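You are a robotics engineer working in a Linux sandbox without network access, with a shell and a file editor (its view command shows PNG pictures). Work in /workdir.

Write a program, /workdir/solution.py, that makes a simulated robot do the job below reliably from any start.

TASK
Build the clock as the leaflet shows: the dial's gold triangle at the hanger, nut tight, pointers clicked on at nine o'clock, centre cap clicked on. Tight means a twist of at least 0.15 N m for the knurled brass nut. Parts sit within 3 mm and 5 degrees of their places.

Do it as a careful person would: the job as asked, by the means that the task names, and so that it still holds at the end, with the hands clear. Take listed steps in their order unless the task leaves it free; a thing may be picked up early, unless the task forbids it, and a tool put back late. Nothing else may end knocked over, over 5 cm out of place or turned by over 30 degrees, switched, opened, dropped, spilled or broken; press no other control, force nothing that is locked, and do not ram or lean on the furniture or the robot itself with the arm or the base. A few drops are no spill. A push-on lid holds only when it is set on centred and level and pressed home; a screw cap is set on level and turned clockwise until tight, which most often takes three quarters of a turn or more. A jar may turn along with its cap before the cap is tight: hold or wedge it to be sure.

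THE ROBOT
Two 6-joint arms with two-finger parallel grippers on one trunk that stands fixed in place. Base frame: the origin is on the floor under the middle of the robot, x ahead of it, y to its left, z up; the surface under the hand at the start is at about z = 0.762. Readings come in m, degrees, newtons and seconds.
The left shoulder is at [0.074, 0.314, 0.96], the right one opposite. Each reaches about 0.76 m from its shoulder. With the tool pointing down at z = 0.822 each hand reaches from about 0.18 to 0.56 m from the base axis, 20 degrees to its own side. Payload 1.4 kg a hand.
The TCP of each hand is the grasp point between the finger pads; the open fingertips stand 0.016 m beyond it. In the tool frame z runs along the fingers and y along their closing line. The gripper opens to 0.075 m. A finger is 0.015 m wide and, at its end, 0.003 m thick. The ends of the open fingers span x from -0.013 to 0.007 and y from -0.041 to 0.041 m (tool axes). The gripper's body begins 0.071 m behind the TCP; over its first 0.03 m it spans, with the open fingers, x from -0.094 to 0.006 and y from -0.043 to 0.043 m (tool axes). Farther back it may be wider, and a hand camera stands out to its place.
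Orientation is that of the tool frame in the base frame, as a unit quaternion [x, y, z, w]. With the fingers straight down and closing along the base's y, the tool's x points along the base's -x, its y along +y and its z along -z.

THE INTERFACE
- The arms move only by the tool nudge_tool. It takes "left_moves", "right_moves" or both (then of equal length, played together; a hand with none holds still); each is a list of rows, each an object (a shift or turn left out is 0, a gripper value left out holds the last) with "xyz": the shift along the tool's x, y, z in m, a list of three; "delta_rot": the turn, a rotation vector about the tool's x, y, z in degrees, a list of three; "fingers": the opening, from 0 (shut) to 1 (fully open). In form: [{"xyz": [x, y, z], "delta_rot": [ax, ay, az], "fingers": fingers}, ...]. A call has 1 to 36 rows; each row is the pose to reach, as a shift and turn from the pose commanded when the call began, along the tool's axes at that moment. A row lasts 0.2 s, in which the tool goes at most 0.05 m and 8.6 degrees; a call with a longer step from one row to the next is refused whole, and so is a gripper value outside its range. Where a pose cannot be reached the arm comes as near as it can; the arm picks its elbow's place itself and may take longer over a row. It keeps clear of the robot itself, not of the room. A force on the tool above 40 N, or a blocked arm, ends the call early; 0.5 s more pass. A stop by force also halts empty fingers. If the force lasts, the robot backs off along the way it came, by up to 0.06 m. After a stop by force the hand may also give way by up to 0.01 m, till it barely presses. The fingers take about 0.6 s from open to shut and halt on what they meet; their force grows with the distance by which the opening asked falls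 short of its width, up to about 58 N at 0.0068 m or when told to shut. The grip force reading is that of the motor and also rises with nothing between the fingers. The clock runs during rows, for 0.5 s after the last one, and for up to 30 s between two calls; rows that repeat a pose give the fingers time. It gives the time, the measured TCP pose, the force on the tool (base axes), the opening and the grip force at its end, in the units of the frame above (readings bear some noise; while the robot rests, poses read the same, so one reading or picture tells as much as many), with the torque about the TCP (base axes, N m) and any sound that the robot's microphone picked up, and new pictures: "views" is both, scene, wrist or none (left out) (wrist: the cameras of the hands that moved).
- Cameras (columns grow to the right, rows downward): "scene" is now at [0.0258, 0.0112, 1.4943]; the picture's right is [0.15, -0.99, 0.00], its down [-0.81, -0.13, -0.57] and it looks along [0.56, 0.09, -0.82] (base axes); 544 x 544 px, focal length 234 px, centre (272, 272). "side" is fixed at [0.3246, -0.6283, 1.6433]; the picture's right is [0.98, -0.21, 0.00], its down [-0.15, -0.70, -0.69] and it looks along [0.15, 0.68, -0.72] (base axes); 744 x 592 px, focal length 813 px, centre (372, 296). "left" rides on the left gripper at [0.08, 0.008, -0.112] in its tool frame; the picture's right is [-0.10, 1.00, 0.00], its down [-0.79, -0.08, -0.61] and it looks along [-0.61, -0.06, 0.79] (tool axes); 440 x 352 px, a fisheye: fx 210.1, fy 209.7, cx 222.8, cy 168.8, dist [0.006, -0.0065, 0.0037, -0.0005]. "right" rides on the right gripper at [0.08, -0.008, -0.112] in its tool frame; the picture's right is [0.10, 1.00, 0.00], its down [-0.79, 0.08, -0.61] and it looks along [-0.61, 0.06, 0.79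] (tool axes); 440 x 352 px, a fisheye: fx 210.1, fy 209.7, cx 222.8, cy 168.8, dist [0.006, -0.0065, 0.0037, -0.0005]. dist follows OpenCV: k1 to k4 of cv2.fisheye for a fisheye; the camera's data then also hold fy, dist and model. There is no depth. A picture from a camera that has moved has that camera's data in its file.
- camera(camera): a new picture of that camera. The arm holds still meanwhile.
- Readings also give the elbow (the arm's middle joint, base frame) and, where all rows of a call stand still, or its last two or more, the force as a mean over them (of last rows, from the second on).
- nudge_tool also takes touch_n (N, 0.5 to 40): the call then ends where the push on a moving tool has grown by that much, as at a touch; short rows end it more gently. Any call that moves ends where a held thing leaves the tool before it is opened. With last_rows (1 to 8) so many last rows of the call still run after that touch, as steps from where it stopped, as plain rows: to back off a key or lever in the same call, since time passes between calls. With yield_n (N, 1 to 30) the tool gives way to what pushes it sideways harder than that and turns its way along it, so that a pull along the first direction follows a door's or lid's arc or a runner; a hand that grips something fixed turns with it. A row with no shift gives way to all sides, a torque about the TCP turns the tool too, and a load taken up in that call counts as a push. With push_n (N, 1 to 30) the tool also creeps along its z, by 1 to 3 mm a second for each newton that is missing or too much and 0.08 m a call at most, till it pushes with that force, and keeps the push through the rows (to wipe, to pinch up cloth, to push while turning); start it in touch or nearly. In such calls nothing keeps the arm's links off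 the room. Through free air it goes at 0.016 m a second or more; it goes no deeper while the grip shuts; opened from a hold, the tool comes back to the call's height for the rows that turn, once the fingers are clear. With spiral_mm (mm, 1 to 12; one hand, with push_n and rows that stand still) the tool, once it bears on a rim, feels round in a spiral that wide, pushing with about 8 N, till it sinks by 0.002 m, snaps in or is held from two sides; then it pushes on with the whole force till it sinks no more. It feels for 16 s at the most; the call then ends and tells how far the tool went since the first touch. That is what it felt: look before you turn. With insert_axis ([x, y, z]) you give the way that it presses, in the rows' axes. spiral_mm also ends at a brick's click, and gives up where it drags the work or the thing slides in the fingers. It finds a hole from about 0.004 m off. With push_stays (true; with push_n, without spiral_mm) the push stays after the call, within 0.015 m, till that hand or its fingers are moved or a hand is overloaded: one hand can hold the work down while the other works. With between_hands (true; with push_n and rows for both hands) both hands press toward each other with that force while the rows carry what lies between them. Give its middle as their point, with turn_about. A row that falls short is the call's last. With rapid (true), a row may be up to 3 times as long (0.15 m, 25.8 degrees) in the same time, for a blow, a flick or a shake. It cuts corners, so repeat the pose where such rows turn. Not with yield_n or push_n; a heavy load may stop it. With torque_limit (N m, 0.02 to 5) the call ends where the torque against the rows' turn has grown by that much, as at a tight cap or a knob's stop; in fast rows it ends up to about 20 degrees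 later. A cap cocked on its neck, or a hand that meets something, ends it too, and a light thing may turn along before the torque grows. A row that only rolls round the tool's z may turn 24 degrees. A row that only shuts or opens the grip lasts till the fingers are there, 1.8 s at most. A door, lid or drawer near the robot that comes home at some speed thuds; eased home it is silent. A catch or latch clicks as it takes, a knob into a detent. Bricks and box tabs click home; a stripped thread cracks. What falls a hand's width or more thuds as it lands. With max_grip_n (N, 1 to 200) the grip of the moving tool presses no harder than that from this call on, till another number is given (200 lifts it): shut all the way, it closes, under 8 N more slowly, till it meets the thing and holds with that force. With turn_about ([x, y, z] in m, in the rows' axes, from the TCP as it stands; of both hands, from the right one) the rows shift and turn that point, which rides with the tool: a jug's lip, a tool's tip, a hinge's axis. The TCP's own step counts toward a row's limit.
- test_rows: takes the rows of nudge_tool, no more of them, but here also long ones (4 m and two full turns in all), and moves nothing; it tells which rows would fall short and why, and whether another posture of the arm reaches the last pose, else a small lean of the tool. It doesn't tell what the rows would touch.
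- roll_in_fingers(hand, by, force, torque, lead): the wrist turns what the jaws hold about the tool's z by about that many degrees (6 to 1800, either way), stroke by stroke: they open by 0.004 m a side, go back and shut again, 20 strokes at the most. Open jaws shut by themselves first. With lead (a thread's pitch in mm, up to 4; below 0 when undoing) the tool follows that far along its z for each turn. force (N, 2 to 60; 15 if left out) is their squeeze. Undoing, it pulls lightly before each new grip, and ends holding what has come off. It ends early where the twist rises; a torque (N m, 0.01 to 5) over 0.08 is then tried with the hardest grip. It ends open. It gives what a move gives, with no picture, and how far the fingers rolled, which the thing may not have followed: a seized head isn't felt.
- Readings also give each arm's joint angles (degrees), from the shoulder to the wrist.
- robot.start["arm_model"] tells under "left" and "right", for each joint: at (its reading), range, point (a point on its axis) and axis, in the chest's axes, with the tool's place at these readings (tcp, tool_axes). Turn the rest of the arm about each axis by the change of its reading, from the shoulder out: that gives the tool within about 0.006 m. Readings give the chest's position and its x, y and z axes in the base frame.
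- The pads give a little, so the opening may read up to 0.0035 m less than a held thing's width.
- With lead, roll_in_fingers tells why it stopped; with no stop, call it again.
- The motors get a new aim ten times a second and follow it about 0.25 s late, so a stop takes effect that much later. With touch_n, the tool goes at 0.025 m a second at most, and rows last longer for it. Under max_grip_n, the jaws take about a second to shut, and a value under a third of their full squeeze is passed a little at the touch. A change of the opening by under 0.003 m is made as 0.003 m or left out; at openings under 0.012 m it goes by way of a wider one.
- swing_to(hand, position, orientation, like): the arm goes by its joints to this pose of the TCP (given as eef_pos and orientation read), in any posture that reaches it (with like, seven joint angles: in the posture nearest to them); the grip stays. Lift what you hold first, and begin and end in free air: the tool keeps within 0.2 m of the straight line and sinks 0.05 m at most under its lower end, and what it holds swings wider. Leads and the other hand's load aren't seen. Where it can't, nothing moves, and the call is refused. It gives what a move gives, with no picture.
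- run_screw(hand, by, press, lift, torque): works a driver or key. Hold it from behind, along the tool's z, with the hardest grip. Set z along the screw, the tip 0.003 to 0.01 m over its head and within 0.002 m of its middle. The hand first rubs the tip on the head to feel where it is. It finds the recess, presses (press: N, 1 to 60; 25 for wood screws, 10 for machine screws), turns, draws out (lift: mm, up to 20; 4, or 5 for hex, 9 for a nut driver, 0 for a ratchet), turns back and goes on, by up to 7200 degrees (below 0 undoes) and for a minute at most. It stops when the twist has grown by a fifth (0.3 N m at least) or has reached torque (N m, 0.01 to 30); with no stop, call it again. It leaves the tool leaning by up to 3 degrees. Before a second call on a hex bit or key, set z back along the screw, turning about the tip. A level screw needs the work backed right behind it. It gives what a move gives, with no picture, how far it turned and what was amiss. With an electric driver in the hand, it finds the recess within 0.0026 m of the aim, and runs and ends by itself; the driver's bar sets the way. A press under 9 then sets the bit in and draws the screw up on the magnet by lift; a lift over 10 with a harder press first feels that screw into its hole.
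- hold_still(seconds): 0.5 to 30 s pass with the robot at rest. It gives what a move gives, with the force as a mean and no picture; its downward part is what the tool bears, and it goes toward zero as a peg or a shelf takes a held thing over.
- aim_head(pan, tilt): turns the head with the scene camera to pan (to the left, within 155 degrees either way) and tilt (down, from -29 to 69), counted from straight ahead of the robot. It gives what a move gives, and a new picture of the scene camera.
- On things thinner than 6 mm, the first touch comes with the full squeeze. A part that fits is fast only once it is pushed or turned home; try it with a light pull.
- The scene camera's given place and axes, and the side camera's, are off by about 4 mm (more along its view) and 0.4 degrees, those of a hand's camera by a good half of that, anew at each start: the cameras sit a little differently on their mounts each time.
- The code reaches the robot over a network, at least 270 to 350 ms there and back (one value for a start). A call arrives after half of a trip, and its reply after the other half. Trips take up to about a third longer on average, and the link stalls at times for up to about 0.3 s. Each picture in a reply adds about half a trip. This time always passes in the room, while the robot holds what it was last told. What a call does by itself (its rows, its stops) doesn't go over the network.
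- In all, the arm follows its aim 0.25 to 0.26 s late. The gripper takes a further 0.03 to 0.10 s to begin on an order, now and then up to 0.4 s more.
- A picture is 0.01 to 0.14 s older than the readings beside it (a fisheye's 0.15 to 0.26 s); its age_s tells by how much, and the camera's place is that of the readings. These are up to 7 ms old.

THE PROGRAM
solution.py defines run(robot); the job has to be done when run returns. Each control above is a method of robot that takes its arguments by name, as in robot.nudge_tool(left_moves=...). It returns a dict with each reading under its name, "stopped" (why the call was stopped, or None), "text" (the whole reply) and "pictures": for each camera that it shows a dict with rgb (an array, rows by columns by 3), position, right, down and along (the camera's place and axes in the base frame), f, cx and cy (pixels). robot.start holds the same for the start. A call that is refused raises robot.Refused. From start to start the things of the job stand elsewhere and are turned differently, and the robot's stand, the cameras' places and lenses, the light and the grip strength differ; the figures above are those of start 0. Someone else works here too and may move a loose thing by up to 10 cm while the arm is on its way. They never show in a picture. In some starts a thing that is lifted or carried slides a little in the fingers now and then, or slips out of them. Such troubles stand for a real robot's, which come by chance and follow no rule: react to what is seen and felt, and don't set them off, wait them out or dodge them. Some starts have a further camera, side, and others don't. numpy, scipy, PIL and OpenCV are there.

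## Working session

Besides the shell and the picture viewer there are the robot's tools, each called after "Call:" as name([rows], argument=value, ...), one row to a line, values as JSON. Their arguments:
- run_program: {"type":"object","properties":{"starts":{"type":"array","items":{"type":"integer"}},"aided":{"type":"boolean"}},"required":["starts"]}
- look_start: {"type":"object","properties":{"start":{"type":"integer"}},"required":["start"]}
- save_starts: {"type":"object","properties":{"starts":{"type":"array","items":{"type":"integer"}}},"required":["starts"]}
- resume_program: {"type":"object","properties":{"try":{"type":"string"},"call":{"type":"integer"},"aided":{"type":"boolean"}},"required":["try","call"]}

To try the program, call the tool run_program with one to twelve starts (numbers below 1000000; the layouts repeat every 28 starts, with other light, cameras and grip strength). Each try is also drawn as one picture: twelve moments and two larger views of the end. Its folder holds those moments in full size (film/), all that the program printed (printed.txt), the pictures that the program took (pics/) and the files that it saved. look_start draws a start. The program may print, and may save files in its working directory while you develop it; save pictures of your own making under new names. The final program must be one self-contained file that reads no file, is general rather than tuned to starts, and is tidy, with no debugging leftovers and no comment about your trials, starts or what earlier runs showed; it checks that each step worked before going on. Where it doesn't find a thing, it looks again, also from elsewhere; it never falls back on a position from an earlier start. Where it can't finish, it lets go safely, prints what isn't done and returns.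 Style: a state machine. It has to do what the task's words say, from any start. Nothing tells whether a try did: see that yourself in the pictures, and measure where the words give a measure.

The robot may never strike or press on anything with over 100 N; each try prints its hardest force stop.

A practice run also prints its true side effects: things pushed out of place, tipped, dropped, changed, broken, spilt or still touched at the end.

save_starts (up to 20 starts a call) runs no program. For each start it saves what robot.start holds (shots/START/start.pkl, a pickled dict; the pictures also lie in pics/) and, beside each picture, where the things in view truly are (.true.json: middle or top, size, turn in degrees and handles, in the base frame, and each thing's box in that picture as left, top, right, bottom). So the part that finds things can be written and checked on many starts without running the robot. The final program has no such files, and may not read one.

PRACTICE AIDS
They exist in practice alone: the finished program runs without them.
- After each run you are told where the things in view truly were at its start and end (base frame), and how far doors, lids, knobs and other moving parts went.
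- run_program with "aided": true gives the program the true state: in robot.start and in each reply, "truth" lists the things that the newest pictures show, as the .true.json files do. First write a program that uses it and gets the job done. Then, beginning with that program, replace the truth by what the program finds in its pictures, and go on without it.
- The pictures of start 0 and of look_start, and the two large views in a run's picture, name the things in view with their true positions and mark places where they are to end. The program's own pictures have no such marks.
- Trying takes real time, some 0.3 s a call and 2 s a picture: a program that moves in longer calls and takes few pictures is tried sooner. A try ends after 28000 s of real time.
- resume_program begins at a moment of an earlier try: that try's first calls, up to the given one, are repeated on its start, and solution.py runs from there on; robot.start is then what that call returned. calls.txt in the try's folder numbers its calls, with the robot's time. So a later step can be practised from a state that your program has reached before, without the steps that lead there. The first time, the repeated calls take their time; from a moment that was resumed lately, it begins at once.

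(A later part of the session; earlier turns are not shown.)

```bash
cd /workdir && cat src/05_arm* src/06_world* src/07_parts*
```

```text
# ---------------------------------------------------------------- the arms

JOINTS = [0, 1, 3, 4, 5, 6]                                # the third reading belongs to no joint
STIFFNESS = np.array([80, 80, 80, 10, 10, 10.0])           # N m per radian
FRICTION = np.array([0.45, 1.5, 0.9, 1.4, 0.95, 0.85])     # lag of a moving joint behind its command
BACKLASH = np.array([0.17, 0, 0, 0, 0.12, 0.12])
FLEX = np.array([0, 0.035, 0.035, 0.035, 0, 0])
KICK = np.array([[0.95, 3.1, 1.9, 1.6, 1.3, 1.1],          # pulse that just frees a joint, downward
                 [1.0, 2.4, 1.5, 1.8, 1.3, 1.1]])          # and upward in its reading
YIELD = np.array([0.5, 1.2, 1.0, 0.5, 0.45, 0.45])         # travel per degree of pulse beyond that
UPRIGHT, SIDEWAYS = (0, 1, 3), (0, 1, 4)                   # joints to pulse, by how the hand is held
FULL_OPENING = 0.075


class Chain:
    """Kinematics of one arm."""

    def __init__(self, start, side):
        model = start['arm_model'][side]
        chest = frame(start['chest position'], np.array(start['chest axes']).T)
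        self.zero = np.array(model['at'])[JOINTS]
        self.low, self.high = np.array(model['range'])[JOINTS].T
        self.points = apply(chest, np.array(model['point'])[JOINTS])
        self.axes = unit(np.array(model['axis'])[JOINTS]) @ chest[:3, :3].T
        self.tool = chest @ frame(model['tcp'], Rotation.from_matrix(np.array(model['tool_axes']).T).as_matrix())

    def forward(self, q):
        """Tool pose and Jacobian (per radian) at these joint angles."""
        T, points, axes = np.eye(4), [], []
        for point, axis, angle in zip(self.points, self.axes, np.radians(q - self.zero)):
            points.append(apply(T, point))
            axes.append(T[:3, :3] @ axis)
            R = rotation(axis * angle)
            T = T @ frame(point - R @ point, R)
        T = T @ self.tool
        return T, np.vstack([np.cross(axes, T[:3, 3] - np.array(points)).T, np.array(axes).T])

    def pose(self, q):
        return self.forward(q)[0]

    def inverse(self, goal, q):
        """Joint angles for a pose, sought from q on; None if there are none."""
        weights = np.array([1, 1, 1, 0.2, 0.2, 0.2])
        for _ in range(40):
            T, J = self.forward(q)
            error, J = twist(goal, T) * weights, J * weights[:, None]
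            if np.linalg.norm(error) < 1e-5:
                return q
            step = np.degrees(np.linalg.solve(J.T @ J + 1e-5 * np.eye(6), J.T @ error))
            q = q + step * min(1, 15 / np.abs(step).max())
        return None

    def margin(self, q):
        """Degrees left to the nearest joint limit or to a stretched elbow."""
        return min((q - self.low).min(), (self.high - q).min(), q[2] - 22)


class Arm:
    """One arm: where it is thought to be, and moves that allow for its friction."""

    def __init__(self, world, side):
        start = world.robot.start
        self.world, self.side, self.sign = world, side, 1 if side == 'left' else -1
        self.chain = Chain(start, side)
        self.read(start)
        self.resync()
        self.offset = np.zeros(6)        # true joint angles less their readings
        self.bias = np.zeros(6)          # what the offsets left unexplained at the last sight
        self.band, self.centre = FRICTION.copy(), np.zeros(6)   # friction as learned: half width and middle
        self.kicks = {joints: KICK.copy() for joints in (UPRIGHT, SIDEWAYS)}
        self.camera = inv(self.reading) @ Shot(start['pictures'][side]).pose
        self.part, self.load = None, None   # the part in the fingers, and its pose in the tool frame

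    def read(self, reply):
        place = np.array(reply[self.side + '_eef_pos'])
        self.reading = frame(place, Rotation.from_quat(reply[self.side + '_orientation']).as_matrix())
        q = np.array(reply[self.side + '_joint angles'])[JOINTS]
        T, J = self.chain.forward(q)
        J = np.radians(J[:3])    # the place is given more finely than the angles
        self.q = q + J.T @ np.linalg.solve(J @ J.T + np.eye(3) * 1e-5, place - T[:3, 3])
        self.opening = reply[self.side + '_gripper_width']
        self.torque = np.array(reply[self.side + '_ft_torque'])

    def resync(self):
        """At the start and after a stop, the commanded pose is the measured one."""
        self.command, self.aim, self.anchor = self.q.copy(), self.reading.copy(), None

    @property
    def link(self):
        """Joint readings without the backlash and flex that the command causes."""
        strain = self.command - self.q
        return self.q - BACKLASH * np.clip(strain / 0.08, -1, 1) - FLEX * strain

    @property
    def modelled(self):
        return self.chain.pose(self.link + self.offset)

    @property
    def pose(self):
        return shifted(self.modelled, self.bias)

    def jacobian(self, point=ORIGIN):
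        """Jacobian of a point given in the tool frame."""
        T, J = self.chain.forward(self.q + self.offset)
        J[:3] += np.cross(J[3:].T, T[:3, :3] @ point).T
        return J

    def radial(self, place):
        """Azimuth of a place as seen from the shoulder."""
        x, y, _ = place - self.chain.points[0]
        return np.degrees(np.arctan2(y, x))

    def solve(self, T, near=None):
        if near is None:
            near = np.array([-self.radial(T[:3, 3]), 40, 90, 0, 90, 0])
        q = self.chain.inverse(shifted(T, -self.bias), near + self.offset)
        if q is None or self.chain.margin(q - self.offset) < 0:
            raise OutOfReach(f'the {self.side} arm cannot reach {np.round(T[:3, 3], 3)}')
        return q - self.offset

    def bend(self, poses, margin=5):
        """The elbow's least bend over these poses; zero if one is out of reach or near a joint's limit.

        A nearly straight arm cannot be moved finely.
        """
        q, least = None, np.inf
        for T in poses:
            try:
                q = self.solve(T, q)
            except OutOfReach:
                return 0
            least = min(least, q[2] if self.chain.margin(q) >= margin else 0)
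        return least

    def strain_for(self, force, point):
        """Joint commands beyond the links that make a point of the tool push with this force."""
        return np.degrees(self.jacobian(point)[:3].T @ force / STIFFNESS)

    def play(self, commands, opening=None, **options):
        """Sends joint commands as rows, a row for each unless the step is too long."""
        poses, last = [], self.aim
        for q in commands:
            T = self.chain.pose(q)
            step = twist(T, last)
            count = int(max(np.linalg.norm(step[:3]) / 0.045, np.degrees(np.linalg.norm(step[3:])) / 8)) + 1
            poses += [shifted(last, step * (i + 1) / count) for i in range(count)]
            last = T
        fingers = {} if opening is None else {'fingers': float(np.clip(opening / FULL_OPENING, 0, 1))}
        self.anchor = None
        for first in range(0, len(poses), 36):
            batch = poses[first:first + 36]
            rows = [dict(xyz=T[:3, 3].tolist(), delta_rot=np.degrees(rotation_vector(T[:3, :3])).tolist(), **fingers)
                    for T in inv(self.aim) @ batch]
            reply = self.world.call('nudge_tool', **{self.side + '_moves': rows}, **options)
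            if reply['stopped']:
                self.resync()
                return reply
            self.aim = batch[-1]
        self.command = np.array(commands[-1])
        return reply

    def track(self, path, opening=None, strain=None, **options):
        """Takes the joints along a path, leading each by its friction; in free air that friction is learned."""
        start = last = self.q
        lag = np.clip(self.command - self.q - self.centre, -self.band, self.band)
        push = self.centre + (0 if strain is None else strain)
        commands = []
        for q in path:
            lag = np.clip(lag + (q - last) * self.band / 0.06, -self.band, self.band)
            commands += [q + push + lag] if commands else [start + push + lag, q + push + lag]
            last = q
        reply = self.play(commands + commands[-1:], opening, **options)
        if strain is None and not reply['stopped']:
            way, miss = np.sign(lag), np.clip(path[-1] - self.q, -1, 1)
            telling = (np.abs(lag) >= self.band) & (((self.q - start) * way > 0.25) | (miss * way > 0.15))
            self.centre = np.clip(self.centre + 0.3 * miss * telling, -FRICTION, FRICTION)
            self.band = np.clip(self.band + 0.3 * miss * way * telling, 0.4 * FRICTION, 2 * FRICTION)
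        return reply

    def follow(self, poses, opening=None, **options):
        path = [self.q]
        for T in poses:
            path.append(self.solve(T, path[-1]))
        return self.track(path[1:], opening, **options)

    def move(self, goal, opening=None, step=0.015, **options):
        """Straight line to a pose, step metres a row."""
        start = self.pose
        way = twist(goal, start)
        count = int(max(np.linalg.norm(way[:3]) / step, np.degrees(np.linalg.norm(way[3:])) / 5)) + 1
        return self.follow([shifted(start, way * (i + 1) / count) for i in range(count)], opening, **options)

    def glide(self, goal, opening=None):
        """Straight line in the joints to a pose, for long ways through free air."""
        end = self.solve(goal)
        way = twist(goal, self.pose)
        count = int(max(np.linalg.norm(way[:3]) / 0.025, np.abs(end - self.q).max() / 5)) + 2
        ease = (1 - np.cos(np.linspace(0, np.pi, count + 1)[1:, None])) / 2
        return self.track(self.q + (end - self.q) * ease, opening)

    def relax(self, opening=None, rows=2, **options):
        """Takes the strain off the joints where they stand."""
        return self.play([self.link + self.centre] * rows, opening, **options)

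    def pulse(self, shift, azimuth, point, look, joints):
        """Moves a point of the tool a little by one short pulse on three joints; look() then tells how far.

        A steady command would first wind a joint up against its friction and then let it jump.
        The shift is along the azimuth, across it and upward; with no height, the coarse shoulder joint is spared.
        """
        kicks, joints, axes = self.kicks[joints], list(joints), about_z(azimuth)
        at = self.link if self.anchor is None else self.anchor
        before, J = apply(self.pose, point), axes.T @ np.radians(self.jacobian(point)[:3])
        wanted, got = np.zeros((2, 6))
        movers = joints if len(shift) == 3 else joints[::2]
        wanted[movers] = np.linalg.solve(J[:len(shift), movers], shift)
        size = np.abs(wanted) * np.linalg.norm(J, axis=0)
        used = (size > [0.0002, 0.0004, 0.0002, 0.0002, 0.0002, 0.0002]) | (size == size.max())
        way, entry = np.sign(wanted), ((wanted > 0).astype(int), np.arange(6))
        kick = kicks[entry]
        height = kick + 0.8 * np.abs(wanted) / YIELD
        rest = at + self.centre
        rest[joints] = (at + (kicks[1] - kicks[0]) / 4)[joints]
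        self.play([rest, np.where(used, at + way * height, rest), rest + wanted * used])
        look()
        got[joints] = np.linalg.solve(J[:, joints], (apply(self.pose, point) - before) @ axes)
        self.anchor = 0.8 * (at + got) + 0.2 * self.link
        freed = got * way > [0.02, 0.04, 0.04, 0.05, 0.05, 0.05]
        change = 0.4 * (height - kick) + np.where(freed, -0.4 * got * way / YIELD, 0.03 * KICK[entry])
        kicks[entry] = np.clip(kick + change * used, 0.5 * KICK[entry], 1.6 * KICK[entry])

    def servo(self, point, goal, look, azimuth, tolerance, tries=25):
        """Pulses a point of the tool to its goal; tolerances are along the azimuth, across it and upward."""
        for _ in range(tries):
            error = (goal - apply(self.pose, point)) @ about_z(azimuth)
            off = np.abs(error) > tolerance
            if not off.any():
                return
            shift = np.sign(error) * np.clip(np.abs(error) - 0.3 * np.array(tolerance), 0, 0.003)
            self.pulse(shift if off[2] else shift[:2], azimuth, point, look, UPRIGHT)
        raise Trouble(f'the {self.side} hand does not settle in its place')

    def shoot(self):
        return Shot(self.world.call('camera', camera=self.side)['pictures'][self.side])

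    def bodies(self):
        """The gripper and its load in the tool frame."""
        load = [(solid, self.load) for solid in SHAPES[self.part]] if self.part else []
        return at_origin(gripper(round(self.opening, 4))) + load


# ---------------------------------------------------------------- where everything is

class Thing:
    """Something that stands on the bench, with the parts that lie on it."""

    def __init__(self, name, height, solids, index):
        self.name, self.height, self.solids = name, height, solids
        self.states = slice(index, index + 4)   # x, y, z and heading in the world's estimate
        self.pose = np.eye(4)
        self.parts = {}                         # poses in the thing's frame

    def names(self):
        """For each body, the part that it belongs to; the dial, which bears the dots, comes first."""
        names = sorted(self.parts, key=lambda name: name != 'dial')
        return [name for name in names for _ in SHAPES[name]] + [None] * len(self.solids)

    def bodies(self):
        names = sorted(self.parts, key=lambda name: name != 'dial')
        return [(solid, self.parts[name]) for name in names for solid in SHAPES[name]] + at_origin(self.solids)

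    def dots(self):
        return apply(self.parts['dial'], DIAL_DOTS) if self.name == 'clock' and 'dial' in self.parts else None

    def place(self, name):
        return self.pose @ self.parts[name]


class World:
    """The robot, the things, and a Kalman filter over their poses and the arms' joint offsets."""

    def __init__(self, robot):
        self.robot, self.heard, self.head_view = robot, [], None
        self.arms = self.left, self.right = Arm(self, 'left'), Arm(self, 'right')
        self.clock = Thing('clock', MOVEMENT_TOP, [BLOCK, MOVEMENT, HANGER] + SHAFT, 12)
        self.hanger = Thing('hanger', MOVEMENT_TOP, [], 24)   # keeps its heading once the clock's is the dial's
        self.things = {thing.name: thing for thing in (
            self.clock, Thing('dial board', BOARD_TOP, board() + [DIAL_STAND], 16),
            Thing('pointer board', BOARD_TOP, board(), 20), self.hanger)}
        self.covariance = np.diag([np.radians(2.5) ** 2] * 12 + [0.0] * 16)

    def call(self, control, **arguments):
        reply = getattr(self.robot, control)(**arguments)
        if 'left_eef_pos' in reply:
            for arm in self.arms:
                arm.read(reply)
        if reply.get('heard'):
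            self.heard.append(str(reply['heard']))
        return reply

    def other(self, arm):
        return self.right if arm is self.left else self.left

    def settle(self, thing, pose):
        """Starts a thing's estimate afresh from a rough pose."""
        thing.pose = shifted(pose, (thing.height - pose[2, 3]) * UP)
        self.covariance[thing.states, :] = self.covariance[:, thing.states] = 0
        self.loosen(thing, 0.007, 2.3, 0.001)

    def tie(self, thing, other, degrees):
        """Sets a thing's estimate to that of another, turned by an angle."""
        thing.pose = other.pose @ frame(R=about_z(degrees))
        self.covariance[thing.states, :] = self.covariance[other.states, :]
        self.covariance[:, thing.states] = self.covariance[:, other.states]

    def loosen(self, thing, shift, degrees, height=0):
        """Allows for a thing having been pushed a little."""
        self.covariance[thing.states, thing.states] += np.diag([shift, shift, height, np.radians(degrees)]) ** 2

    def surroundings(self, arm, skip=()):
        """All bodies but those of some solids, in the frame of the arm's camera."""
        bodies = [body for each in self.arms for body in placed(each.bodies(), each.pose)]
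        bodies += [body for each in self.things.values() for body in placed(each.bodies(), each.pose)]
        return placed([body for body in bodies if body[0] not in skip], inv(arm.pose @ arm.camera))

    def sight(self, arm, thing, span=0, learn=True):
        """Finds a thing with a hand camera, within span degrees at first, and corrects the arm's pose by it."""
        guess, pivot = inv(arm.pose @ arm.camera) @ thing.pose, inv(arm.camera)[:3, 3]
        bodies, best = thing.bodies(), None
        others = self.surroundings(arm, [solid for solid, _ in bodies])
        for _ in range(2):
            shot = arm.shoot()
            for degrees in (span, span + 4, span + 9):
                start = search(shot, bodies, guess, others, degrees) if degrees else guess
                prior = belief(0.02, 8) if degrees else belief(0.004, 2)
                fit = Fit(shot, bodies, start, others, prior, pivot, dots=thing.dots())
                if best is None or fit.share > best.share + 0.03:
                    best = fit
                if best.share > 0.6:
                    break
            if best.share > 0.45:
                seen = arm.camera @ best.pose
                if learn:
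                    self.update(arm, thing, seen)
                arm.bias = twist(thing.pose @ inv(seen), arm.modelled)
                return shot, best
        raise NotSeen(f'the {thing.name} does not show in the {arm.side} camera')

    def update(self, arm, thing, seen):
        """Kalman step for a thing seen at this pose in the arm's tool frame."""
        tool = thing.pose @ inv(seen)
        joints = slice(0, 6) if arm is self.left else slice(6, 12)
        H = np.zeros((6, len(self.covariance)))
        H[:, joints] = arm.jacobian()
        H[:, thing.states] = -np.c_[np.eye(6, 3), np.r_[np.cross(UP, tool[:3, 3] - thing.pose[:3, 3]), UP]]
        self.covariance += np.diag([np.radians(0.03)] * 12 + [0.0001, 0.0001, 0, 0.001] * 3 + [0] * 4) ** 2
        noise = np.diag([0.0015] * 3 + [np.radians(0.4)] * 3) ** 2
        gain = self.covariance @ H.T @ np.linalg.inv(H @ self.covariance @ H.T + noise)
        change = gain @ twist(tool, arm.modelled)
        self.covariance -= gain @ H @ self.covariance
        for each, offsets in zip(self.arms, np.degrees(change[:12]).reshape(2, 6)):
            each.offset = each.offset + offsets
        for each in self.things.values():
            x, y, z, turn = change[each.states]
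            each.pose = shifted(each.pose, np.array([x, y, z, 0, 0, turn]))

    def measure(self, arm, shot, solids, pose, shift, degrees, span=0, dots=None):
        """Pose of some solids in the base frame, and the share of their outline that was found.

        shift and degrees say how far off the given pose may be along and about the level line
        of sight, the level line across it and the vertical.
        """
        eye = arm.pose @ arm.camera
        line = pose[:3, 3] - eye[:3, 3]
        axes = eye[:3, :3].T @ about_z(np.degrees(np.arctan2(line[1], line[0])))
        guess, bodies, others = inv(eye) @ pose, at_origin(solids), self.surroundings(arm, solids)
        if span:
            guess = search(shot, bodies, guess, others, span)
        fit = Fit(shot, bodies, guess, others, belief(shift, degrees, axes), reaches=(5, 3, 2, 2), dots=dots)
        return eye @ fit.pose, fit.share


# ---------------------------------------------------------------- the parts

@dataclass
class Part:
    board: str
    home: np.ndarray     # pose on its board
    radius: float
    bore: float          # radius of its hole
    hold: float          # height of the fingertips over its foot
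    grip: float          # newtons
    rest: float          # height of its foot on the shaft: where the hand sets it down
    seat: float          # and where it ends
    angle: float = None  # from twelve o'clock, for a part that has to point somewhere


PARTS = {
    'spacer': Part('dial board', frame([0.05, -0.09, 0.0087]), 0.016, 0.005, -0.0025, 20, 0.004, 0),
    'dial': Part('dial board', frame([0.01, 0.04, 0.046]), DIAL_RADIUS, 0.0048, 0, 40, 0.008, 0.004, 0),
    'washer': Part('dial board', frame([-0.045, -0.09, 0.0087]), 0.011, 0.0046, -0.0025, 15, 0.014, 0.010),
    'nut': Part('pointer board', frame([0.05, 0.075, 0.0087]), 0.0125, 0.0044, 0.002, 30, 0.016, 0.012),
    'hour pointer': Part('pointer board', frame([0.05, -0.0662, 0.0087], about_z(90)),
                         0.008, 0.003, 0.003, 40, 0.0228, 0.0217, 90),
    'minute pointer': Part('pointer board', frame([-0.0662, -0.03, 0.0087]),
                           0.008, 0.0021, 0.003, 40, 0.0303, 0.0292, 0),
    'cap': Part('pointer board', frame([-0.0453, 0.075, 0.0087]), 0.0065, 0.0012, 0.0018, 40, 0.0382, 0.037),
}
LEDGES = [(SHAFT_TOP, 0.0008), (0.035, 0.00175), (0.0292, 0.0026), (0.0207, 0.004)]   # height, radius
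TRAVEL_HEIGHT = MOVEMENT_TOP + SHAFT_TOP + 0.035


def pinch(place, azimuth, tilt):
    """Tool pose whose fingertips reach down to a place, with the flat of the pads just over it."""
    R = lean(azimuth, tilt)
    return frame(place - np.interp(tilt, (25, 45), (0.0018, 0)) * toward(azimuth) - R @ CORNER, R)


def edgewise(centre, azimuth, dip):
    """Tool pose that takes a level dial by its faces, from the side."""
    R = about_z(azimuth) @ about_y(dip) @ lean(0, 90) @ about_z(-90)
    return frame(centre - DIAL_RADIUS * toward(azimuth) + 0.01 * R[:, 2], R)


def at_rim(centre, azimuth, gap):
    """Tool pose with the upright backs of the shut fingers a gap from the dial's rim."""
    R = lean(azimuth, 38)
    return frame(centre - (DIAL_RADIUS + gap + 0.0095) * toward(azimuth) - 0.014 * UP - R @ CORNER, R)


def aloft(T):
    """The pose above T with the fingertips at travelling height."""
    return shifted(T, (TRAVEL_HEIGHT - apply(T, CORNER)[2]) * UP)


def slack(part, height):
    """How far off the shaft's axis a part at this height may be before its next step down."""
    ahead = [radius for top, radius in LEDGES if max(part.rest, height - 0.006) < top < height + 0.0015]
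    return np.clip(0.7 * (part.bore - max(ahead)), 0.00045, 0.0012) if ahead else 0.0012
```

```bash
cd /workdir && cat src/08_job.py
```

```text
# ---------------------------------------------------------------- the job

class Job:
    """The state machine. Each state is a method that returns the name of the next one."""

    def __init__(self, robot):
        self.world = World(robot)
        self.clock = self.world.clock
        self.todo = list(PARTS)
        self.state, self.failures = 'survey', Counter()
        self.arm, self.grasp = None, None   # the hand at work; its tilt and its azimuth at the shaft
        self.play = np.eye(2) * 0.0008 ** 2  # covariance of the dial's place about the shaft

    def run(self):
        while self.state:
            try:
                self.state = self.step()
            except (Trouble, self.world.robot.Refused) as trouble:
                print(f'{self.state} ({self.name}): {trouble}')
                self.state = None

    def step(self):
        return getattr(self, self.state)()

    @property
    def name(self):
        return self.todo[0] if self.todo else 'clock'

    @property
    def shaft(self):
        return self.clock.pose[:3, 3]

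    @property
    def dial_angle(self):
        return heading(inv(self.world.hanger.pose) @ self.clock.pose)

    @property
    def twelve(self):
        return heading(self.clock.pose) - self.dial_angle / 2

    def on_shaft(self, height):
        return self.shaft + height * UP

    # ---- getting about

    def rise(self, arm):
        if apply(arm.pose, CORNER)[2] < TRAVEL_HEIGHT - 0.008:
            arm.move(aloft(arm.pose))

    def park(self, arm, wide=False):
        goal = frame([0.25, 0.46 * arm.sign, 1.0] if wide else [0.30, 0.30 * arm.sign, 0.97], lean(0, 0))
        if np.linalg.norm(arm.pose[:3, 3] - goal[:3, 3]) > 0.07:
            self.rise(arm)
            arm.glide(goal)

    def take_over(self, arm):
        """Makes this the hand at work, with the other one out of its way."""
        other = self.world.other(arm)
        if other.pose[0, 3] > 0.33 or abs(other.pose[1, 3]) < 0.25:
            self.park(other)
        self.arm = arm

    # ---- states: finding things

    def survey(self):
        world = self.world
        for arm in world.arms:
            self.park(arm, wide=True)
        for name, part in PARTS.items():
            world.things[part.board].parts[name] = part.home
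        for name, patches in PATCHES.items():
            self.find(world.things[name], patches, np.arange(-45, 46, 3))
        world.tie(world.hanger, self.clock, 0)
        return 'calibrate'

    def find(self, thing, patches, headings):
        """Finds a thing with the head camera, turning the head if need be."""
        least = 0.53 * sum(max(weight, 0) for _, _, weight, _ in patches)
        for pan in (0, 20, -20):
            if self.world.head_view is None or pan:
                self.world.head_view = Shot(self.world.call('aim_head', pan=pan, tilt=55)['pictures']['scene'])
            pose, score = locate(self.world.head_view, patches, headings)
            if score > least:
                return self.world.settle(thing, pose)
        raise NotSeen(f'the {thing.name} does not show from the head')

    def calibrate(self):
        """Finds each camera's place on its hand from the open fingers over the bare bench."""
        for arm in self.world.arms:
            for y, azimuth in ((0.17, -25), (0.12, -45), (0.22, -10)):
                arm.glide(frame([0.27, y * arm.sign, 0.84], lean(azimuth * arm.sign, -25)), FULL_OPENING)
                bodies, guess = arm.bodies(), inv(arm.camera)
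                fit = Fit(arm.shoot(), bodies[:4], guess, placed(bodies[4:], guess), belief(0.003, 0.23),
                          pivot=ORIGIN, reaches=(10, 7, 4, 3, 2, 2))
                if fit.share > 0.6:
                    arm.camera = inv(fit.pose)
                    break
            else:
                raise NotSeen(f'the {arm.side} fingers do not show clearly')
            self.park(arm)
        return 'choose'

    def choose(self):
        if not self.todo:
            return 'finish'
        return 'fetch_dial' if self.name == 'dial' else 'fetch'

    def done(self):
        print(f'{self.todo.pop(0)}: done')
        return 'choose'

    # ---- states: the small parts

    def plan(self, arm, source, part):
        """The tilt, and the azimuths on the board and at the shaft, at which the arm moves a part best."""
        place, ahead = source[:3, 3], arm.radial(self.shaft)
        if part.angle is None:
            pairs = [(arm.radial(place), ahead)]
        else:
            tip = self.twelve + part.angle
            clear = [azimuth for azimuth in ahead + np.array([0, 5, -5, 10, -10, 15, -15, 20, -20])
                     if abs(wrap(tip - azimuth)) < 46]    # no finger over the blade
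            pairs = [(azimuth + wrap(heading(source) - tip), azimuth) for azimuth in clear[:3]]
        options = []
        for tilt in range(26, 53, 2):
            for there, here in pairs:
                ends = pinch(place, there, tilt), pinch(self.on_shaft(part.seat), here, tilt)
                if all(arm.bend([aloft(T)]) for T in ends):
                    bend = min(arm.bend([T]) for T in ends)
                    options.append((min(bend, 54) - 0.5 * tilt - 2 * max(tilt - 44, 0) - 0.1 * abs(here - ahead),
                                    bend, tilt, there, here))
        if not options or not max(options)[1]:
            raise OutOfReach(f'the {arm.side} arm cannot carry the {self.name} level')
        return max(options)[2:]

    def fetch(self):
        world, name, part = self.world, self.name, PARTS[self.name]
        board = world.things[part.board]
        arm = world.left if board.pose[1, 3] > self.shaft[1] else world.right
        self.take_over(arm)
        tilt, azimuth, _ = self.plan(arm, board.place(name), part)

        def goal(height):
            return pinch(board.place(name)[:3, 3] + (part.hold + height) * UP, azimuth, tilt)

        self.rise(arm)
        arm.glide(aloft(goal(0)), 2 * part.radius + 0.02)
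        world.sight(arm, board, span=9)
        tilt, azimuth, at_shaft = self.plan(arm, board.place(name), part)
        for height, step, span in ((0.045, 0.02, 3), (0.016, 0.012, 0), (0.003, 0.004, 0)):
            arm.move(goal(height), step=step)
            _, fit = world.sight(arm, board, span)
        arm.servo(CORNER, apply(goal(0), CORNER), lambda: world.sight(arm, board, learn=False),
                  azimuth, (0.0008, 0.0007, 0.0007))
        arm.play([arm.command] * 6, 0, max_grip_n=part.grip)
        if abs(arm.opening - 2 * part.radius + 0.001) > 0.003:
            raise Trouble(f'the fingers closed to {arm.opening * 1000:.0f} mm')
        world.sight(arm, board, learn=False)
        arm.part, arm.load = name, inv(arm.pose) @ board.place(name)
        del board.parts[name]
        arm.move(shifted(arm.pose, 0.03 * UP), step=0.004)
        world.loosen(board, 0.001, 0.5)
        self.check_load(arm, arm.shoot())
        self.grasp = tilt, at_shaft
        return 'thread'

    def check_load(self, arm, shot):
        """Measures how the part sits in the fingers."""
        if arm.opening < PARTS[arm.part].radius:
            raise Trouble(f'the {arm.part} has left the fingers')
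        pose, share = self.world.measure(arm, shot, SHAPES[arm.part], arm.pose @ arm.load,
                                         (0.0001, 0.001, 0.001), 3)
        if share > 0.4:
            arm.load = inv(arm.pose) @ pose

    def thread(self):
        world, arm, part = self.world, self.arm, PARTS[self.name]
        tilt, azimuth = self.grasp

        def goal(height):
            R = lean(azimuth, tilt)
            if part.angle is not None:
                R = about_z(self.twelve + part.angle - heading(frame(R=R) @ arm.load)) @ R
            return frame(self.on_shaft(height) - R @ arm.load[:3, 3], R)

        self.rise(arm)
        arm.glide(aloft(goal(0)))
        shot, _ = world.sight(arm, self.clock, span=9)
        self.check_load(arm, shot)
        for height, step in ((0.018, 0.012), (0.007, 0.004)):
            arm.move(goal(SHAFT_TOP + height), step=step)
            shot, _ = world.sight(arm, self.clock)
        self.check_load(arm, shot)
        self.centre_dial(arm, shot)
        self.lower(arm, lambda: world.sight(arm, self.clock, learn=False), UPRIGHT)
        return {'spacer': 'release', 'washer': 'release', 'nut': 'start_nut'}.get(self.name, 'press')

    def lower(self, arm, look, joints):
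        """Lowers the held part round the shaft; where it catches on a ledge, feels for the way past."""
        part, point, azimuth = PARTS[arm.part], arm.load[:3, 3], arm.radial(self.shaft)
        aims = list(0.0007 * np.array([(-1, 0), (1, 0), (0, 1), (0, -1), (-2, 0), (2, 0), (-1, 1), (1, 1),
                                       (1, -1), (-1, -1), (-3, 0), (3, 0), (0, 2), (0, -2)]))
        aim, stalls, kicks = np.zeros(2), 0, arm.kicks[joints].copy()
        for _ in range(160):
            at = (apply(arm.pose, point) - self.shaft) @ about_z(azimuth)
            left = at[2] - part.rest
            if stalls >= 3 and min(abs(at[2] - top) for top in [part.rest] + [top for top, _ in LEDGES]) < 0.0022:
                arm.kicks[joints][:] = kicks
                if left < 0.0022:
                    return
                if not aims:
                    break
                aim, stalls = aims.pop(0), 0
            if left < 0.001:
                return
            error = aim - at[:2]
            shift = np.clip(0.85 * error, -0.003, 0.003)
            if np.abs(error).max() > slack(part, at[2]):
                arm.pulse(shift, azimuth, point, look, joints)
                continue
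            arm.pulse(np.r_[shift, -min(left, 0.004)], azimuth, point, look, joints)
            stalls += 1
            if apply(arm.pose, point)[2] - self.shaft[2] < at[2] - 0.0004:
                stalls, kicks = 0, arm.kicks[joints].copy()
        raise Trouble('it does not go down the shaft')

    def let_go(self, arm, height):
        """Opens the fingers, notes the part at this height on the shaft and lifts the hand away."""
        name, part = arm.part, PARTS[arm.part]
        angle = heading(inv(self.clock.pose) @ arm.pose @ arm.load)
        arm.relax()
        arm.relax(2 * part.radius + 0.014, rows=3)
        arm.part, self.clock.parts[name] = None, frame(height * UP, about_z(angle))
        arm.move(shifted(arm.pose, 0.03 * UP), step=0.006)

    def release(self):
        self.let_go(self.arm, PARTS[self.name].seat)
        self.inspect(self.arm, self.name)
        return 'done'

    def inspect(self, arm, name):
        """Measures a part on the shaft and returns its pose in the clock's frame."""
        shot, _ = self.world.sight(arm, self.clock)
        pose, share = self.world.measure(arm, shot, SHAPES[name], self.clock.place(name),
                                         (0.0003, 0.001, 0.002), (0.5, 0.5, 5))
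        pose = inv(self.clock.pose) @ pose
        return pose, share

    def centre_dial(self, arm, shot):
        """The dial's hole is wide, so the shaft is measured against the dial, which serves as the landmark."""
        if 'dial' not in self.clock.parts:
            return
        pose, share = self.world.measure(arm, shot, SHAFT, self.clock.pose, (0.0001, 0.002, 0.0002), 0.1)
        self.play += np.eye(2) * 0.0001 ** 2
        if share > 0.5:
            line = apply(inv(self.clock.pose) @ arm.pose, arm.camera[:3, 3])
            across = unit(np.array([-line[1], line[0]]))
            gain = self.play @ across / (across @ self.play @ across + 0.0002 ** 2)
            self.play -= np.outer(gain, across @ self.play)
            shift = np.r_[gain * (across @ (inv(self.clock.pose) @ pose)[:2, 3]), 0]
            self.clock.parts['dial'] = shifted(self.clock.parts['dial'], -shift)
            arm.bias[:3] -= self.clock.pose[:3, :3] @ shift
```

```bash
cd /workdir && cat src/09_job2.py dev.py
```

```text
    # ---- states: the dial

    def fetch_dial(self):
        world, arm, part = self.world, self.world.left, PARTS['dial']
        board = world.things[part.board]
        self.take_over(arm)

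        def goal(back, up):
            centre = apply(board.place('dial'), DIAL_THICKNESS / 2 * UP)
            return shifted(edgewise(centre, azimuth, 10), up * UP - back * toward(azimuth))

        for azimuth in range(0, -80, -3):
            if arm.bend([goal(0.04, 0.09), goal(0.04, 0.01), goal(0, 0), goal(0, 0.1)], margin=8):
                break
        self.rise(arm)
        arm.glide(goal(0.04, 0.09), 0.032)
        world.sight(arm, board, span=9)
        for back, up, step in ((0.04, 0.012, 0.02), (0.02, 0.003, 0.012), (0, 0.002, 0.006)):
            arm.move(goal(back, up), step=step)
            world.sight(arm, board)
        start = arm.pose
        arm.load = inv(edgewise(DIAL_THICKNESS / 2 * UP, 0, 0))
        for opening, up in ((0.022, 0.003), (0.014, 0.006), (0, 0.008)):
            arm.move(shifted(start, up * UP), opening, strain=0, max_grip_n=part.grip)
            arm.play([arm.command] * 3, opening)
        if not 0.002 < arm.opening < 0.009:
            raise Trouble(f'the fingers closed to {arm.opening * 1000:.0f} mm')
        arm.part = 'dial'
        del board.parts['dial']
        arm.move(shifted(arm.pose, 0.03 * UP), step=0.006)
        arm.move(shifted(start, 0.1 * UP))
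        world.loosen(board, 0.001, 0.5)
        return 'watch'

    def watch(self):
        """Stations the right camera over the clock: the hand that holds the dial sees only its edge."""
        arm = self.world.right
        azimuth = arm.radial(self.shaft)
        for back, tilt in ((0.06, 40), (0.07, 45), (0.085, 48), (0.1, 50)):
            post = frame(self.on_shaft(0.125) - back * toward(azimuth), lean(azimuth, tilt))
            if arm.bend([post]) > 35:
                break
        arm.glide(post, FULL_OPENING)
        self.world.sight(arm, self.clock, span=9)
        self.world.sight(arm, self.clock)
        self.world.tie(self.world.hanger, self.clock, 0)
        return 'thread_dial'

    def see_dial(self, guess, span=0):
        """The dial's pose from the right camera, with x toward the triangle."""
        world, arm = self.world, self.world.right
        for wider in (0, 4, 9):
            shot = arm.shoot()
            pose, share = world.measure(arm, shot, SHAPES['dial'], guess, 0.01, (5, 5, 1), span + wider)
            angle, match = triangle_angle(shot, inv(arm.pose @ arm.camera) @ pose)
            pose, share = world.measure(arm, shot, SHAPES['dial'], pose @ frame(R=about_z(angle)),
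                                        0.005, 3, dots=DIAL_DOTS)
            if share > 0.5 and match > 0.15:
                return pose
        raise NotSeen('the dial does not show in the right camera')

    def thread_dial(self):
        arm, part = self.world.left, PARTS['dial']

        def goal(height):
            R = edgewise(ORIGIN, azimuth, dip)[:3, :3]
            return frame(self.on_shaft(height) - R @ arm.load[:3, 3], R)

        def look():
            expected = arm.pose @ arm.load
            arm.bias[:3] += (self.see_dial(expected) - expected)[:3, 3]

        for dip, azimuth in ((dip, azimuth) for dip in range(3, 13) for azimuth in range(-90, -40, 3)):
            low = goal(part.seat)
            if arm.bend([goal(SHAFT_TOP + 0.025), low, shifted(low, -0.045 * toward(azimuth))]):
                break
        arm.glide(goal(SHAFT_TOP + 0.025))
        arm.load = inv(arm.pose) @ self.see_dial(arm.pose @ arm.load, span=5)
        for height, step in ((0.014, 0.008), (0.006, 0.004)):
            arm.move(goal(SHAFT_TOP + height), step=step)
            look()
        self.lower(arm, look, SIDEWAYS)
        dial = arm.pose @ arm.load
        for opening in (0.012, 0.024):
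            arm.relax(opening, rows=3)
        arm.part = None
        arm.move(shifted(arm.pose, -0.045 * toward(azimuth)), step=0.006)
        arm.move(shifted(arm.pose, 0.075 * UP - 0.02 * toward(azimuth)))
        self.note_dial(frame(self.on_shaft(part.seat), about_z(heading(dial))))
        self.clock.solids = SHAFT
        return 'turn_dial'

    def note_dial(self, guess):
        """Checks that the dial lies flat on the spacer, and turns the clock's frame to its triangle."""
        pose = inv(self.world.hanger.pose) @ self.see_dial(guess)
        seat = PARTS['dial'].seat * UP
        if np.linalg.norm(pose[:3, 3] - seat) > 0.005 or slant(pose) > 4:
            raise Trouble('the dial does not lie flat on the spacer')
        self.clock.parts['dial'], self.play = frame(seat), np.eye(2) * 0.0008 ** 2
        self.world.tie(self.clock, self.world.hanger, heading(pose))
        self.world.loosen(self.clock, 0.0007, 0.2)
        return self.dial_angle

    def turn_dial(self):
        """Rubs the dial's rim round with the shut fingers till the triangle is at the hanger."""
        world, arm = self.world, self.world.left
        angle = self.dial_angle
        if abs(angle) < 1.5:
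            self.centre_dial(world.right, world.sight(world.right, self.clock, learn=False)[0])
            return 'done'
        centre = self.on_shaft(PARTS['dial'].seat + DIAL_THICKNESS / 2)
        azimuth = arm.radial(centre) - 20 + np.clip(angle, -50, 50) / 2
        self.rise(arm)
        arm.glide(aloft(at_rim(centre, azimuth, 0.015)), 0)
        world.sight(arm, self.clock, span=5)
        arm.move(at_rim(centre, azimuth, 0.012))
        world.sight(arm, self.clock)
        arm.move(at_rim(centre, azimuth, 0), step=0.003, strain=0)
        travel = 0
        for _ in range(6):
            angle = self.note_dial(self.clock.place('dial'))
            if abs(angle) < 0.8 or abs(travel) >= 50:
                break
            by = -np.clip(0.9 * angle, -50, 50)
            arc = [at_rim(centre, azimuth + a, -0.001) for a in np.linspace(0, by, int(abs(by) / 3) + 2)[1:]]
            arm.follow(arc, strain=arm.strain_for(1.5 * toward(azimuth + by / 2), CORNER))
            azimuth, travel = azimuth + by, travel + by
        arm.move(shifted(arm.pose, -0.012 * toward(azimuth)), step=0.004, strain=0)
        self.rise(arm)
        self.note_dial(self.clock.place('dial'))
        return 'turn_dial'

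    # ---- states: the nut

    def stroke(self, arm, by):
        """Turns the gripped nut clockwise about the shaft, bearing down lightly; returns the twist at the end."""
        start, axis = arm.pose, self.on_shaft(0.018)
        arc = [turned(start, axis, about_z(-a)) for a in np.linspace(0, by, int(by / 4.5) + 2)[1:]]
        arm.follow(arc, strain=arm.strain_for(-2.5 * UP, apply(inv(start), axis)))
        return arm.torque[2]

    def start_nut(self):
        self.stroke(self.arm, 12)
        self.let_go(self.arm, PARTS['nut'].rest)
        return 'tighten'

    def sweep(self, arms):
        """The arm, the tilt and the first and last azimuth of the best stroke round the nut."""
        options = []
        for arm in arms:
            ahead = arm.radial(self.shaft)
            for tilt in (28, 32, 36, 40, 44):
                first, last = (max([a for a in range(0, most + 1, 5) if least < arm.bend(
                    [pinch(self.on_shaft(height), ahead + way * a, tilt) for height in (0.014, 0.03)])], default=-50)
                    for way, most, least in ((1, 50, 54), (-1, 55, 42)))
                options.append((first + last - 1.5 * tilt, arm, tilt, ahead + first, ahead - last))
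        best = max(options, key=lambda option: option[0])
        if best[3] - best[4] < 30:
            raise OutOfReach('neither hand can turn the nut')
        return best[1:]

    def tighten(self):
        world, part = self.world, PARTS['nut']
        arm, tilt, first, last = self.sweep(world.arms)
        self.take_over(arm)
        opening = 2 * part.radius + 0.015

        def goal(azimuth, height):
            foot = self.clock.parts['nut'][2, 3]
            return pinch(self.on_shaft(max(foot + 0.0005, 0.014) + height), azimuth, tilt)

        def look():
            world.sight(arm, self.clock, learn=False)

        self.rise(arm)
        azimuth = arm.radial(self.shaft)
        arm.glide(aloft(goal(azimuth, 0)), opening)
        world.sight(arm, self.clock, span=9)
        _, tilt, first, last = self.sweep([arm])
        arm.move(goal(azimuth, 0.02))
        self.centre_dial(arm, world.sight(arm, self.clock)[0])
        for count in range(int(2600 / (first - last))):
            arm.follow([goal(a, 0.011) for a in np.linspace(azimuth, first, int((first - azimuth) / 7) + 2)], opening)
            world.loosen(self.clock, 0.0002, 1)
            self.centre_dial(arm, world.sight(arm, self.clock)[0])
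            arm.move(goal(first, 0.001), step=0.004)
            look()
            arm.servo(CORNER, apply(goal(first, 0), CORNER), look, first, (0.002, 0.0016, 0.0013))
            arm.relax(0, rows=5, max_grip_n=self.grip)
            twist_felt = self.stroke(arm, first - last)
            arm.relax()
            arm.relax(opening, rows=3)
            arm.move(shifted(arm.pose, 0.011 * UP), step=0.004)
            azimuth = last
            height = max(part.seat, self.clock.parts['nut'][2, 3] - 0.00075 * (first - last) / 360)
            self.clock.parts['nut'] = frame(height * UP)
            if self.is_tight(twist_felt):
                break
        arm.move(shifted(arm.pose, 0.02 * UP), step=0.006)
        world.loosen(self.clock, 0.0002, 1)
        self.inspect(arm, 'nut')
        return 'done'

    grip = 18

    def is_tight(self, twist_felt):
        return twist_felt > 0.22

    # ---- states: pointers and cap

    def press(self):
        """Presses the held part down till it clicks."""
        world, arm = self.world, self.arm
        point, at, outward = arm.load[:3, 3], arm.link, toward(arm.radial(self.shaft))
        world.heard.clear()
        for force, spread in ((6, 0), (12, 0), (16, 0), (19, 0.1), (22, 0.18), (25, 0.25), (28, 0.36)):
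            reply = arm.play([at + arm.strain_for(force * (spread * outward - UP), point)] * 3)
            if reply['stopped'] or any('snap' in sound for sound in world.heard):
                break
        arm.play([at] * 3)
        if not any('snap' in sound for sound in world.heard):
            raise Trouble('it does not click')
        world.sight(arm, self.clock, learn=False)
        return 'release'

    def finish(self):
        for arm in self.world.arms:
            self.park(arm)
        print('the clock is built')


def run(robot):
    Job(robot).run()
"""dev harness: logs, overlays, pickles"""
import sys,pickle,glob,time,traceback,os
sys.path.insert(0,'/workdir')
import clock as C
from clock import *
np.set_printoptions(precision=1,suppress=True,linewidth=190)
S=dict(calls=0,job=None,verbose=False,draw=True,stop=None,reply=None,pics=0)
import builtins
say=builtins.print
def print(*a,**k):
    if not S.get('file'): return say(*a)
    with open('log.txt','a') as f: say(*a,file=f)
def both(*a): print(*a); S.get('file') and not str(a[0]).endswith(': done') and say(*a)
C.print=both
def mm(x): return np.r_[x[:3]*1e3,np.degrees(x[3:])]
def wrapm(cls,name):
    def deco(f):
        old=getattr(cls,name)
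        setattr(cls,name,lambda self,*a,**k:f(old,self,*a,**k))
    return deco
C.World.__getstate__=lambda s:{k:(None if k=='head_view' else v) for k,v in s.__dict__.items() if k!='robot'}
_ids={id(s):(n,i) for n,ss in list(SHAPES.items())+[('SHAFT',SHAFT)] for i,s in enumerate(ss)}
class P(pickle.Pickler):
    def persistent_id(s,o): return _ids.get(id(o)) if isinstance(o,Solid) else None
class U(pickle.Unpickler):
    def persistent_load(s,p): return (SHAFT if p[0]=='SHAFT' else SHAPES[p[0]])[p[1]]
@wrapm(C.World,'call')
def _(old,w,control,**k):
    r=old(w,control,**k); S['calls']+=1
    if r.get('pictures'): S['pics']+=1
    if 'clock' in r: S['reply']=r
    if r.get('truth'): S['truth']={**S.get('truth',{}),**{t['name']:(S['calls'],t) for t in r['truth']}}
    if r.get('stopped'): print('   STOP',S['calls'],r['stopped'])
    if r.get('heard'): print('   HEARD',S['calls'],r['heard'])
    for key in r:
        if key not in w.robot.start and key not in('stopped','pictures','truth') and 'allow' not in key and 'mean' not in key and 'so far' not in key and 'camera' not in key and 'taken' not in key and key!='heard': print('   +',S['calls'],key,r[key])
    return r
def truth(*names):
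    for n,(c,t) in S.get('truth',{}).items():
        if any(x in n for x in names) and c>=S['calls']-1 and 'board' not in n and 'centre' in t: print('      T',n[-12:],np.array(t['centre'])*1e3,'yaw',t.get('yaw'),'tilt',t.get('tilt'),t.get('foot_top_z'))
def overlay(shot,fit,tag,others=()):
    if not S['draw']: return
    s=2; im=cv2.resize(shot.rgb,None,fx=s,fy=s,interpolation=cv2.INTER_CUBIC).clip(0,255).astype(np.uint8)
    if hasattr(fit,'points'):
        for u,g in zip(shot.project(apply(fit.pose,fit.points)),fit.found): cv2.circle(im,tuple(np.round((u+.5)*s-.5).astype(int)),1,(0,255,0) if g else (255,0,0),-1)
    cv2.imwrite(f'd{S["calls"]:04d}_{tag}.jpg',im[:,:,::-1],[1,80])
@wrapm(C.Fit,'__init__')
def _(old,f,shot,*a,**k): old(f,shot,*a,**k); S['fit']=f
@wrapm(C.World,'sight')
def _(old,w,arm,thing,span=0,learn=True):
    before=inv(thing.pose)@arm.pose
    try: shot,fit=old(w,arm,thing,span,learn)
    except NotSeen: overlay(S['shot'],S['fit'],'FAIL'); raise
    if learn or fit.share<.6: overlay(shot,fit,thing.name.split()[0])
    if learn or fit.share<.6: print(f'   sight {S["calls"]} {arm.side[0]} {thing.name[:5]} {fit.share:.2f} n{len(fit.found)} jump',mm(twist(inv(thing.pose)@arm.pose,before)))
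    if learn and thing.dots() is not None:
        print('      dial %.1f'%heading(inv(w.hanger.pose)@w.clock.pose),'tri %.1f %.2f'%triangle_angle(shot,fit.pose@thing.parts['dial']),'dots',(fit.owners<0).sum()//2,(fit.found&(fit.owners<0)).sum()//2,'| T',*['%s %s %s %s'%(k,S['truth'][n][1].get('yaw'),S['truth'][n][1].get('tilt'),np.array(S['truth'][n][1]['centre'])*1e3) for k,n in(('d','poured clock dial'),('n','knurled brass nut'),('w','brass washer'),('m','clock movement')) if S.get('truth',{}).get(n,(0,))[0]==S['calls']])
    return shot,fit
@wrapm(C.Arm,'shoot')
def _(old,a): S['shot']=old(a); return S['shot']
@wrapm(C.World,'measure')
def _(old,w,arm,shot,solids,pose,*a,**k):
    T,share=old(w,arm,shot,solids,pose,*a,**k); n=_ids[id(solids[0])][0]
    if n!='dial' or 'dots' in k:
        overlay(shot,S['fit'],'m_'+n.split()[0]); X=inv(w.clock.pose)@T
        if n!='dial' or not S.get('inpulse'): print(f'   measure {S["calls"]} {n} {share:.2f} n{len(S["fit"].found)} d',mm(twist(T,pose)),'at',X[:3,3]*1e3,'hd %.1f sl %.1f'%(heading(X),slant(X))); truth({'cap':'centre cap','nut':'brass nut'}.get(n,n))
    return T,share
@wrapm(C.Arm,'pulse')
def _(old,a,shift,az,point,look,joints):
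    p0=apply(a.pose,point); S['inpulse']=1
    try: old(a,shift,az,point,look,joints)
    finally: S['inpulse']=0
    p=apply(a.pose,point); F=about_z(az); sh=a.world.clock.pose[:3,3]
    if S['verbose']: print('      pulse',S['calls'],'want',shift*1e3,'got',(p-p0)@F*1e3,*(('at',(p-sh)@F*1e3) if np.linalg.norm((p-sh)[:2])<.03 else ()),'kick',np.round(a.kicks[joints][:,list(joints)].ravel()*100).astype(int),'%.2f'%S['fit'].share)
@wrapm(C.Arm,'servo')
def _(old,a,point,goal,look,az,*b,**k):
    c=S['calls']; e=(goal-apply(a.pose,point))@about_z(az)*1e3
    try: old(a,point,goal,look,az,*b,**k)
    finally: print('   servo',(S['calls']-c)//2,'err',e,'->',(goal-apply(a.pose,point))@about_z(az)*1e3,'J3 %.0f'%a.q[2])
@wrapm(C.Job,'lower')
def _(old,j,arm,*a):
    c=S['calls']
    try: old(j,arm,*a)
    finally: X=inv(j.clock.pose)@arm.pose@arm.load; print('   lowered',j.name,(S['calls']-c)//2,X[:3,3]*1e3,'hd %.1f'%heading(X),'q',arm.q)
@wrapm(C.Arm,'play')
def _(old,a,*b,**k):
    r=old(a,*b,**k)
    if S['job'] and S['job'].state=='press': print('      press',S['calls'],'F',np.array(r[a.side+'_force']),'strain',a.command-a.q)
    return r
@wrapm(C.Job,'plan')
def _(old,j,*a): r=old(j,*a); print('   plan',np.array(r)); return r
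@wrapm(C.Job,'sweep')
def _(old,j,*a): r=old(j,*a); print('   sweep',r[0].side,np.array(r[1:])); return r
@wrapm(C.Job,'stroke')
def _(old,j,arm,*a,**k):
    t0=arm.torque[2]; h0=heading(arm.pose); r=old(j,arm,*a,**k); print('   stroke',S['calls'],'torque %.2f -> %.2f'%(t0,arm.torque[2]),'F',np.array(S['reply'][arm.side+'_force']),'grip',S['reply'][arm.side+'_grip_force'],'turn %.0f'%wrap(heading(arm.pose)-h0),'open %.1f'%(arm.opening*1e3)); return r
class Stop(Exception): pass
@wrapm(C.Job,'step')
def _(old,j):
    tag=j.state+'_'+j.name.split()[0]; S['job']=j
    if j.state not in('choose','done'):
        with open(f'j{S["calls"]:04d}_{tag}.pkl','wb') as f: P(f).dump(j)
        print(f'== {tag} call {S["calls"]} pics {S["pics"]} t {S["reply"]["clock"] if S["reply"] else 0} real {time.time()-S["t0"]:.0f}')
    if S['stop'] and tag.startswith(S['stop']): raise Stop
    return old(j)
def load(run,call,robot=None):
    j=U(open(sorted(glob.glob(f'/workdir/runs/{run}*/j{call:04d}_*.pkl'),key=os.path.getmtime)[-1],'rb')).load(); j.world.robot=robot; S['calls']=call; return j
def go(robot,run=None,call=0,state=None,**k):
    S['file']=True; S.update(k); S['t0']=time.time()
    j=load(run,call,robot) if run else Job(robot)
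    if state: j.state=state
    try: j.run()
    except Stop: pass
    except Exception: both(traceback.format_exc())
    both('END call',S['calls'],'pics',S['pics'],'real %.0f'%(time.time()-S['t0']),'cpu %.0f'%time.process_time()); return j
```

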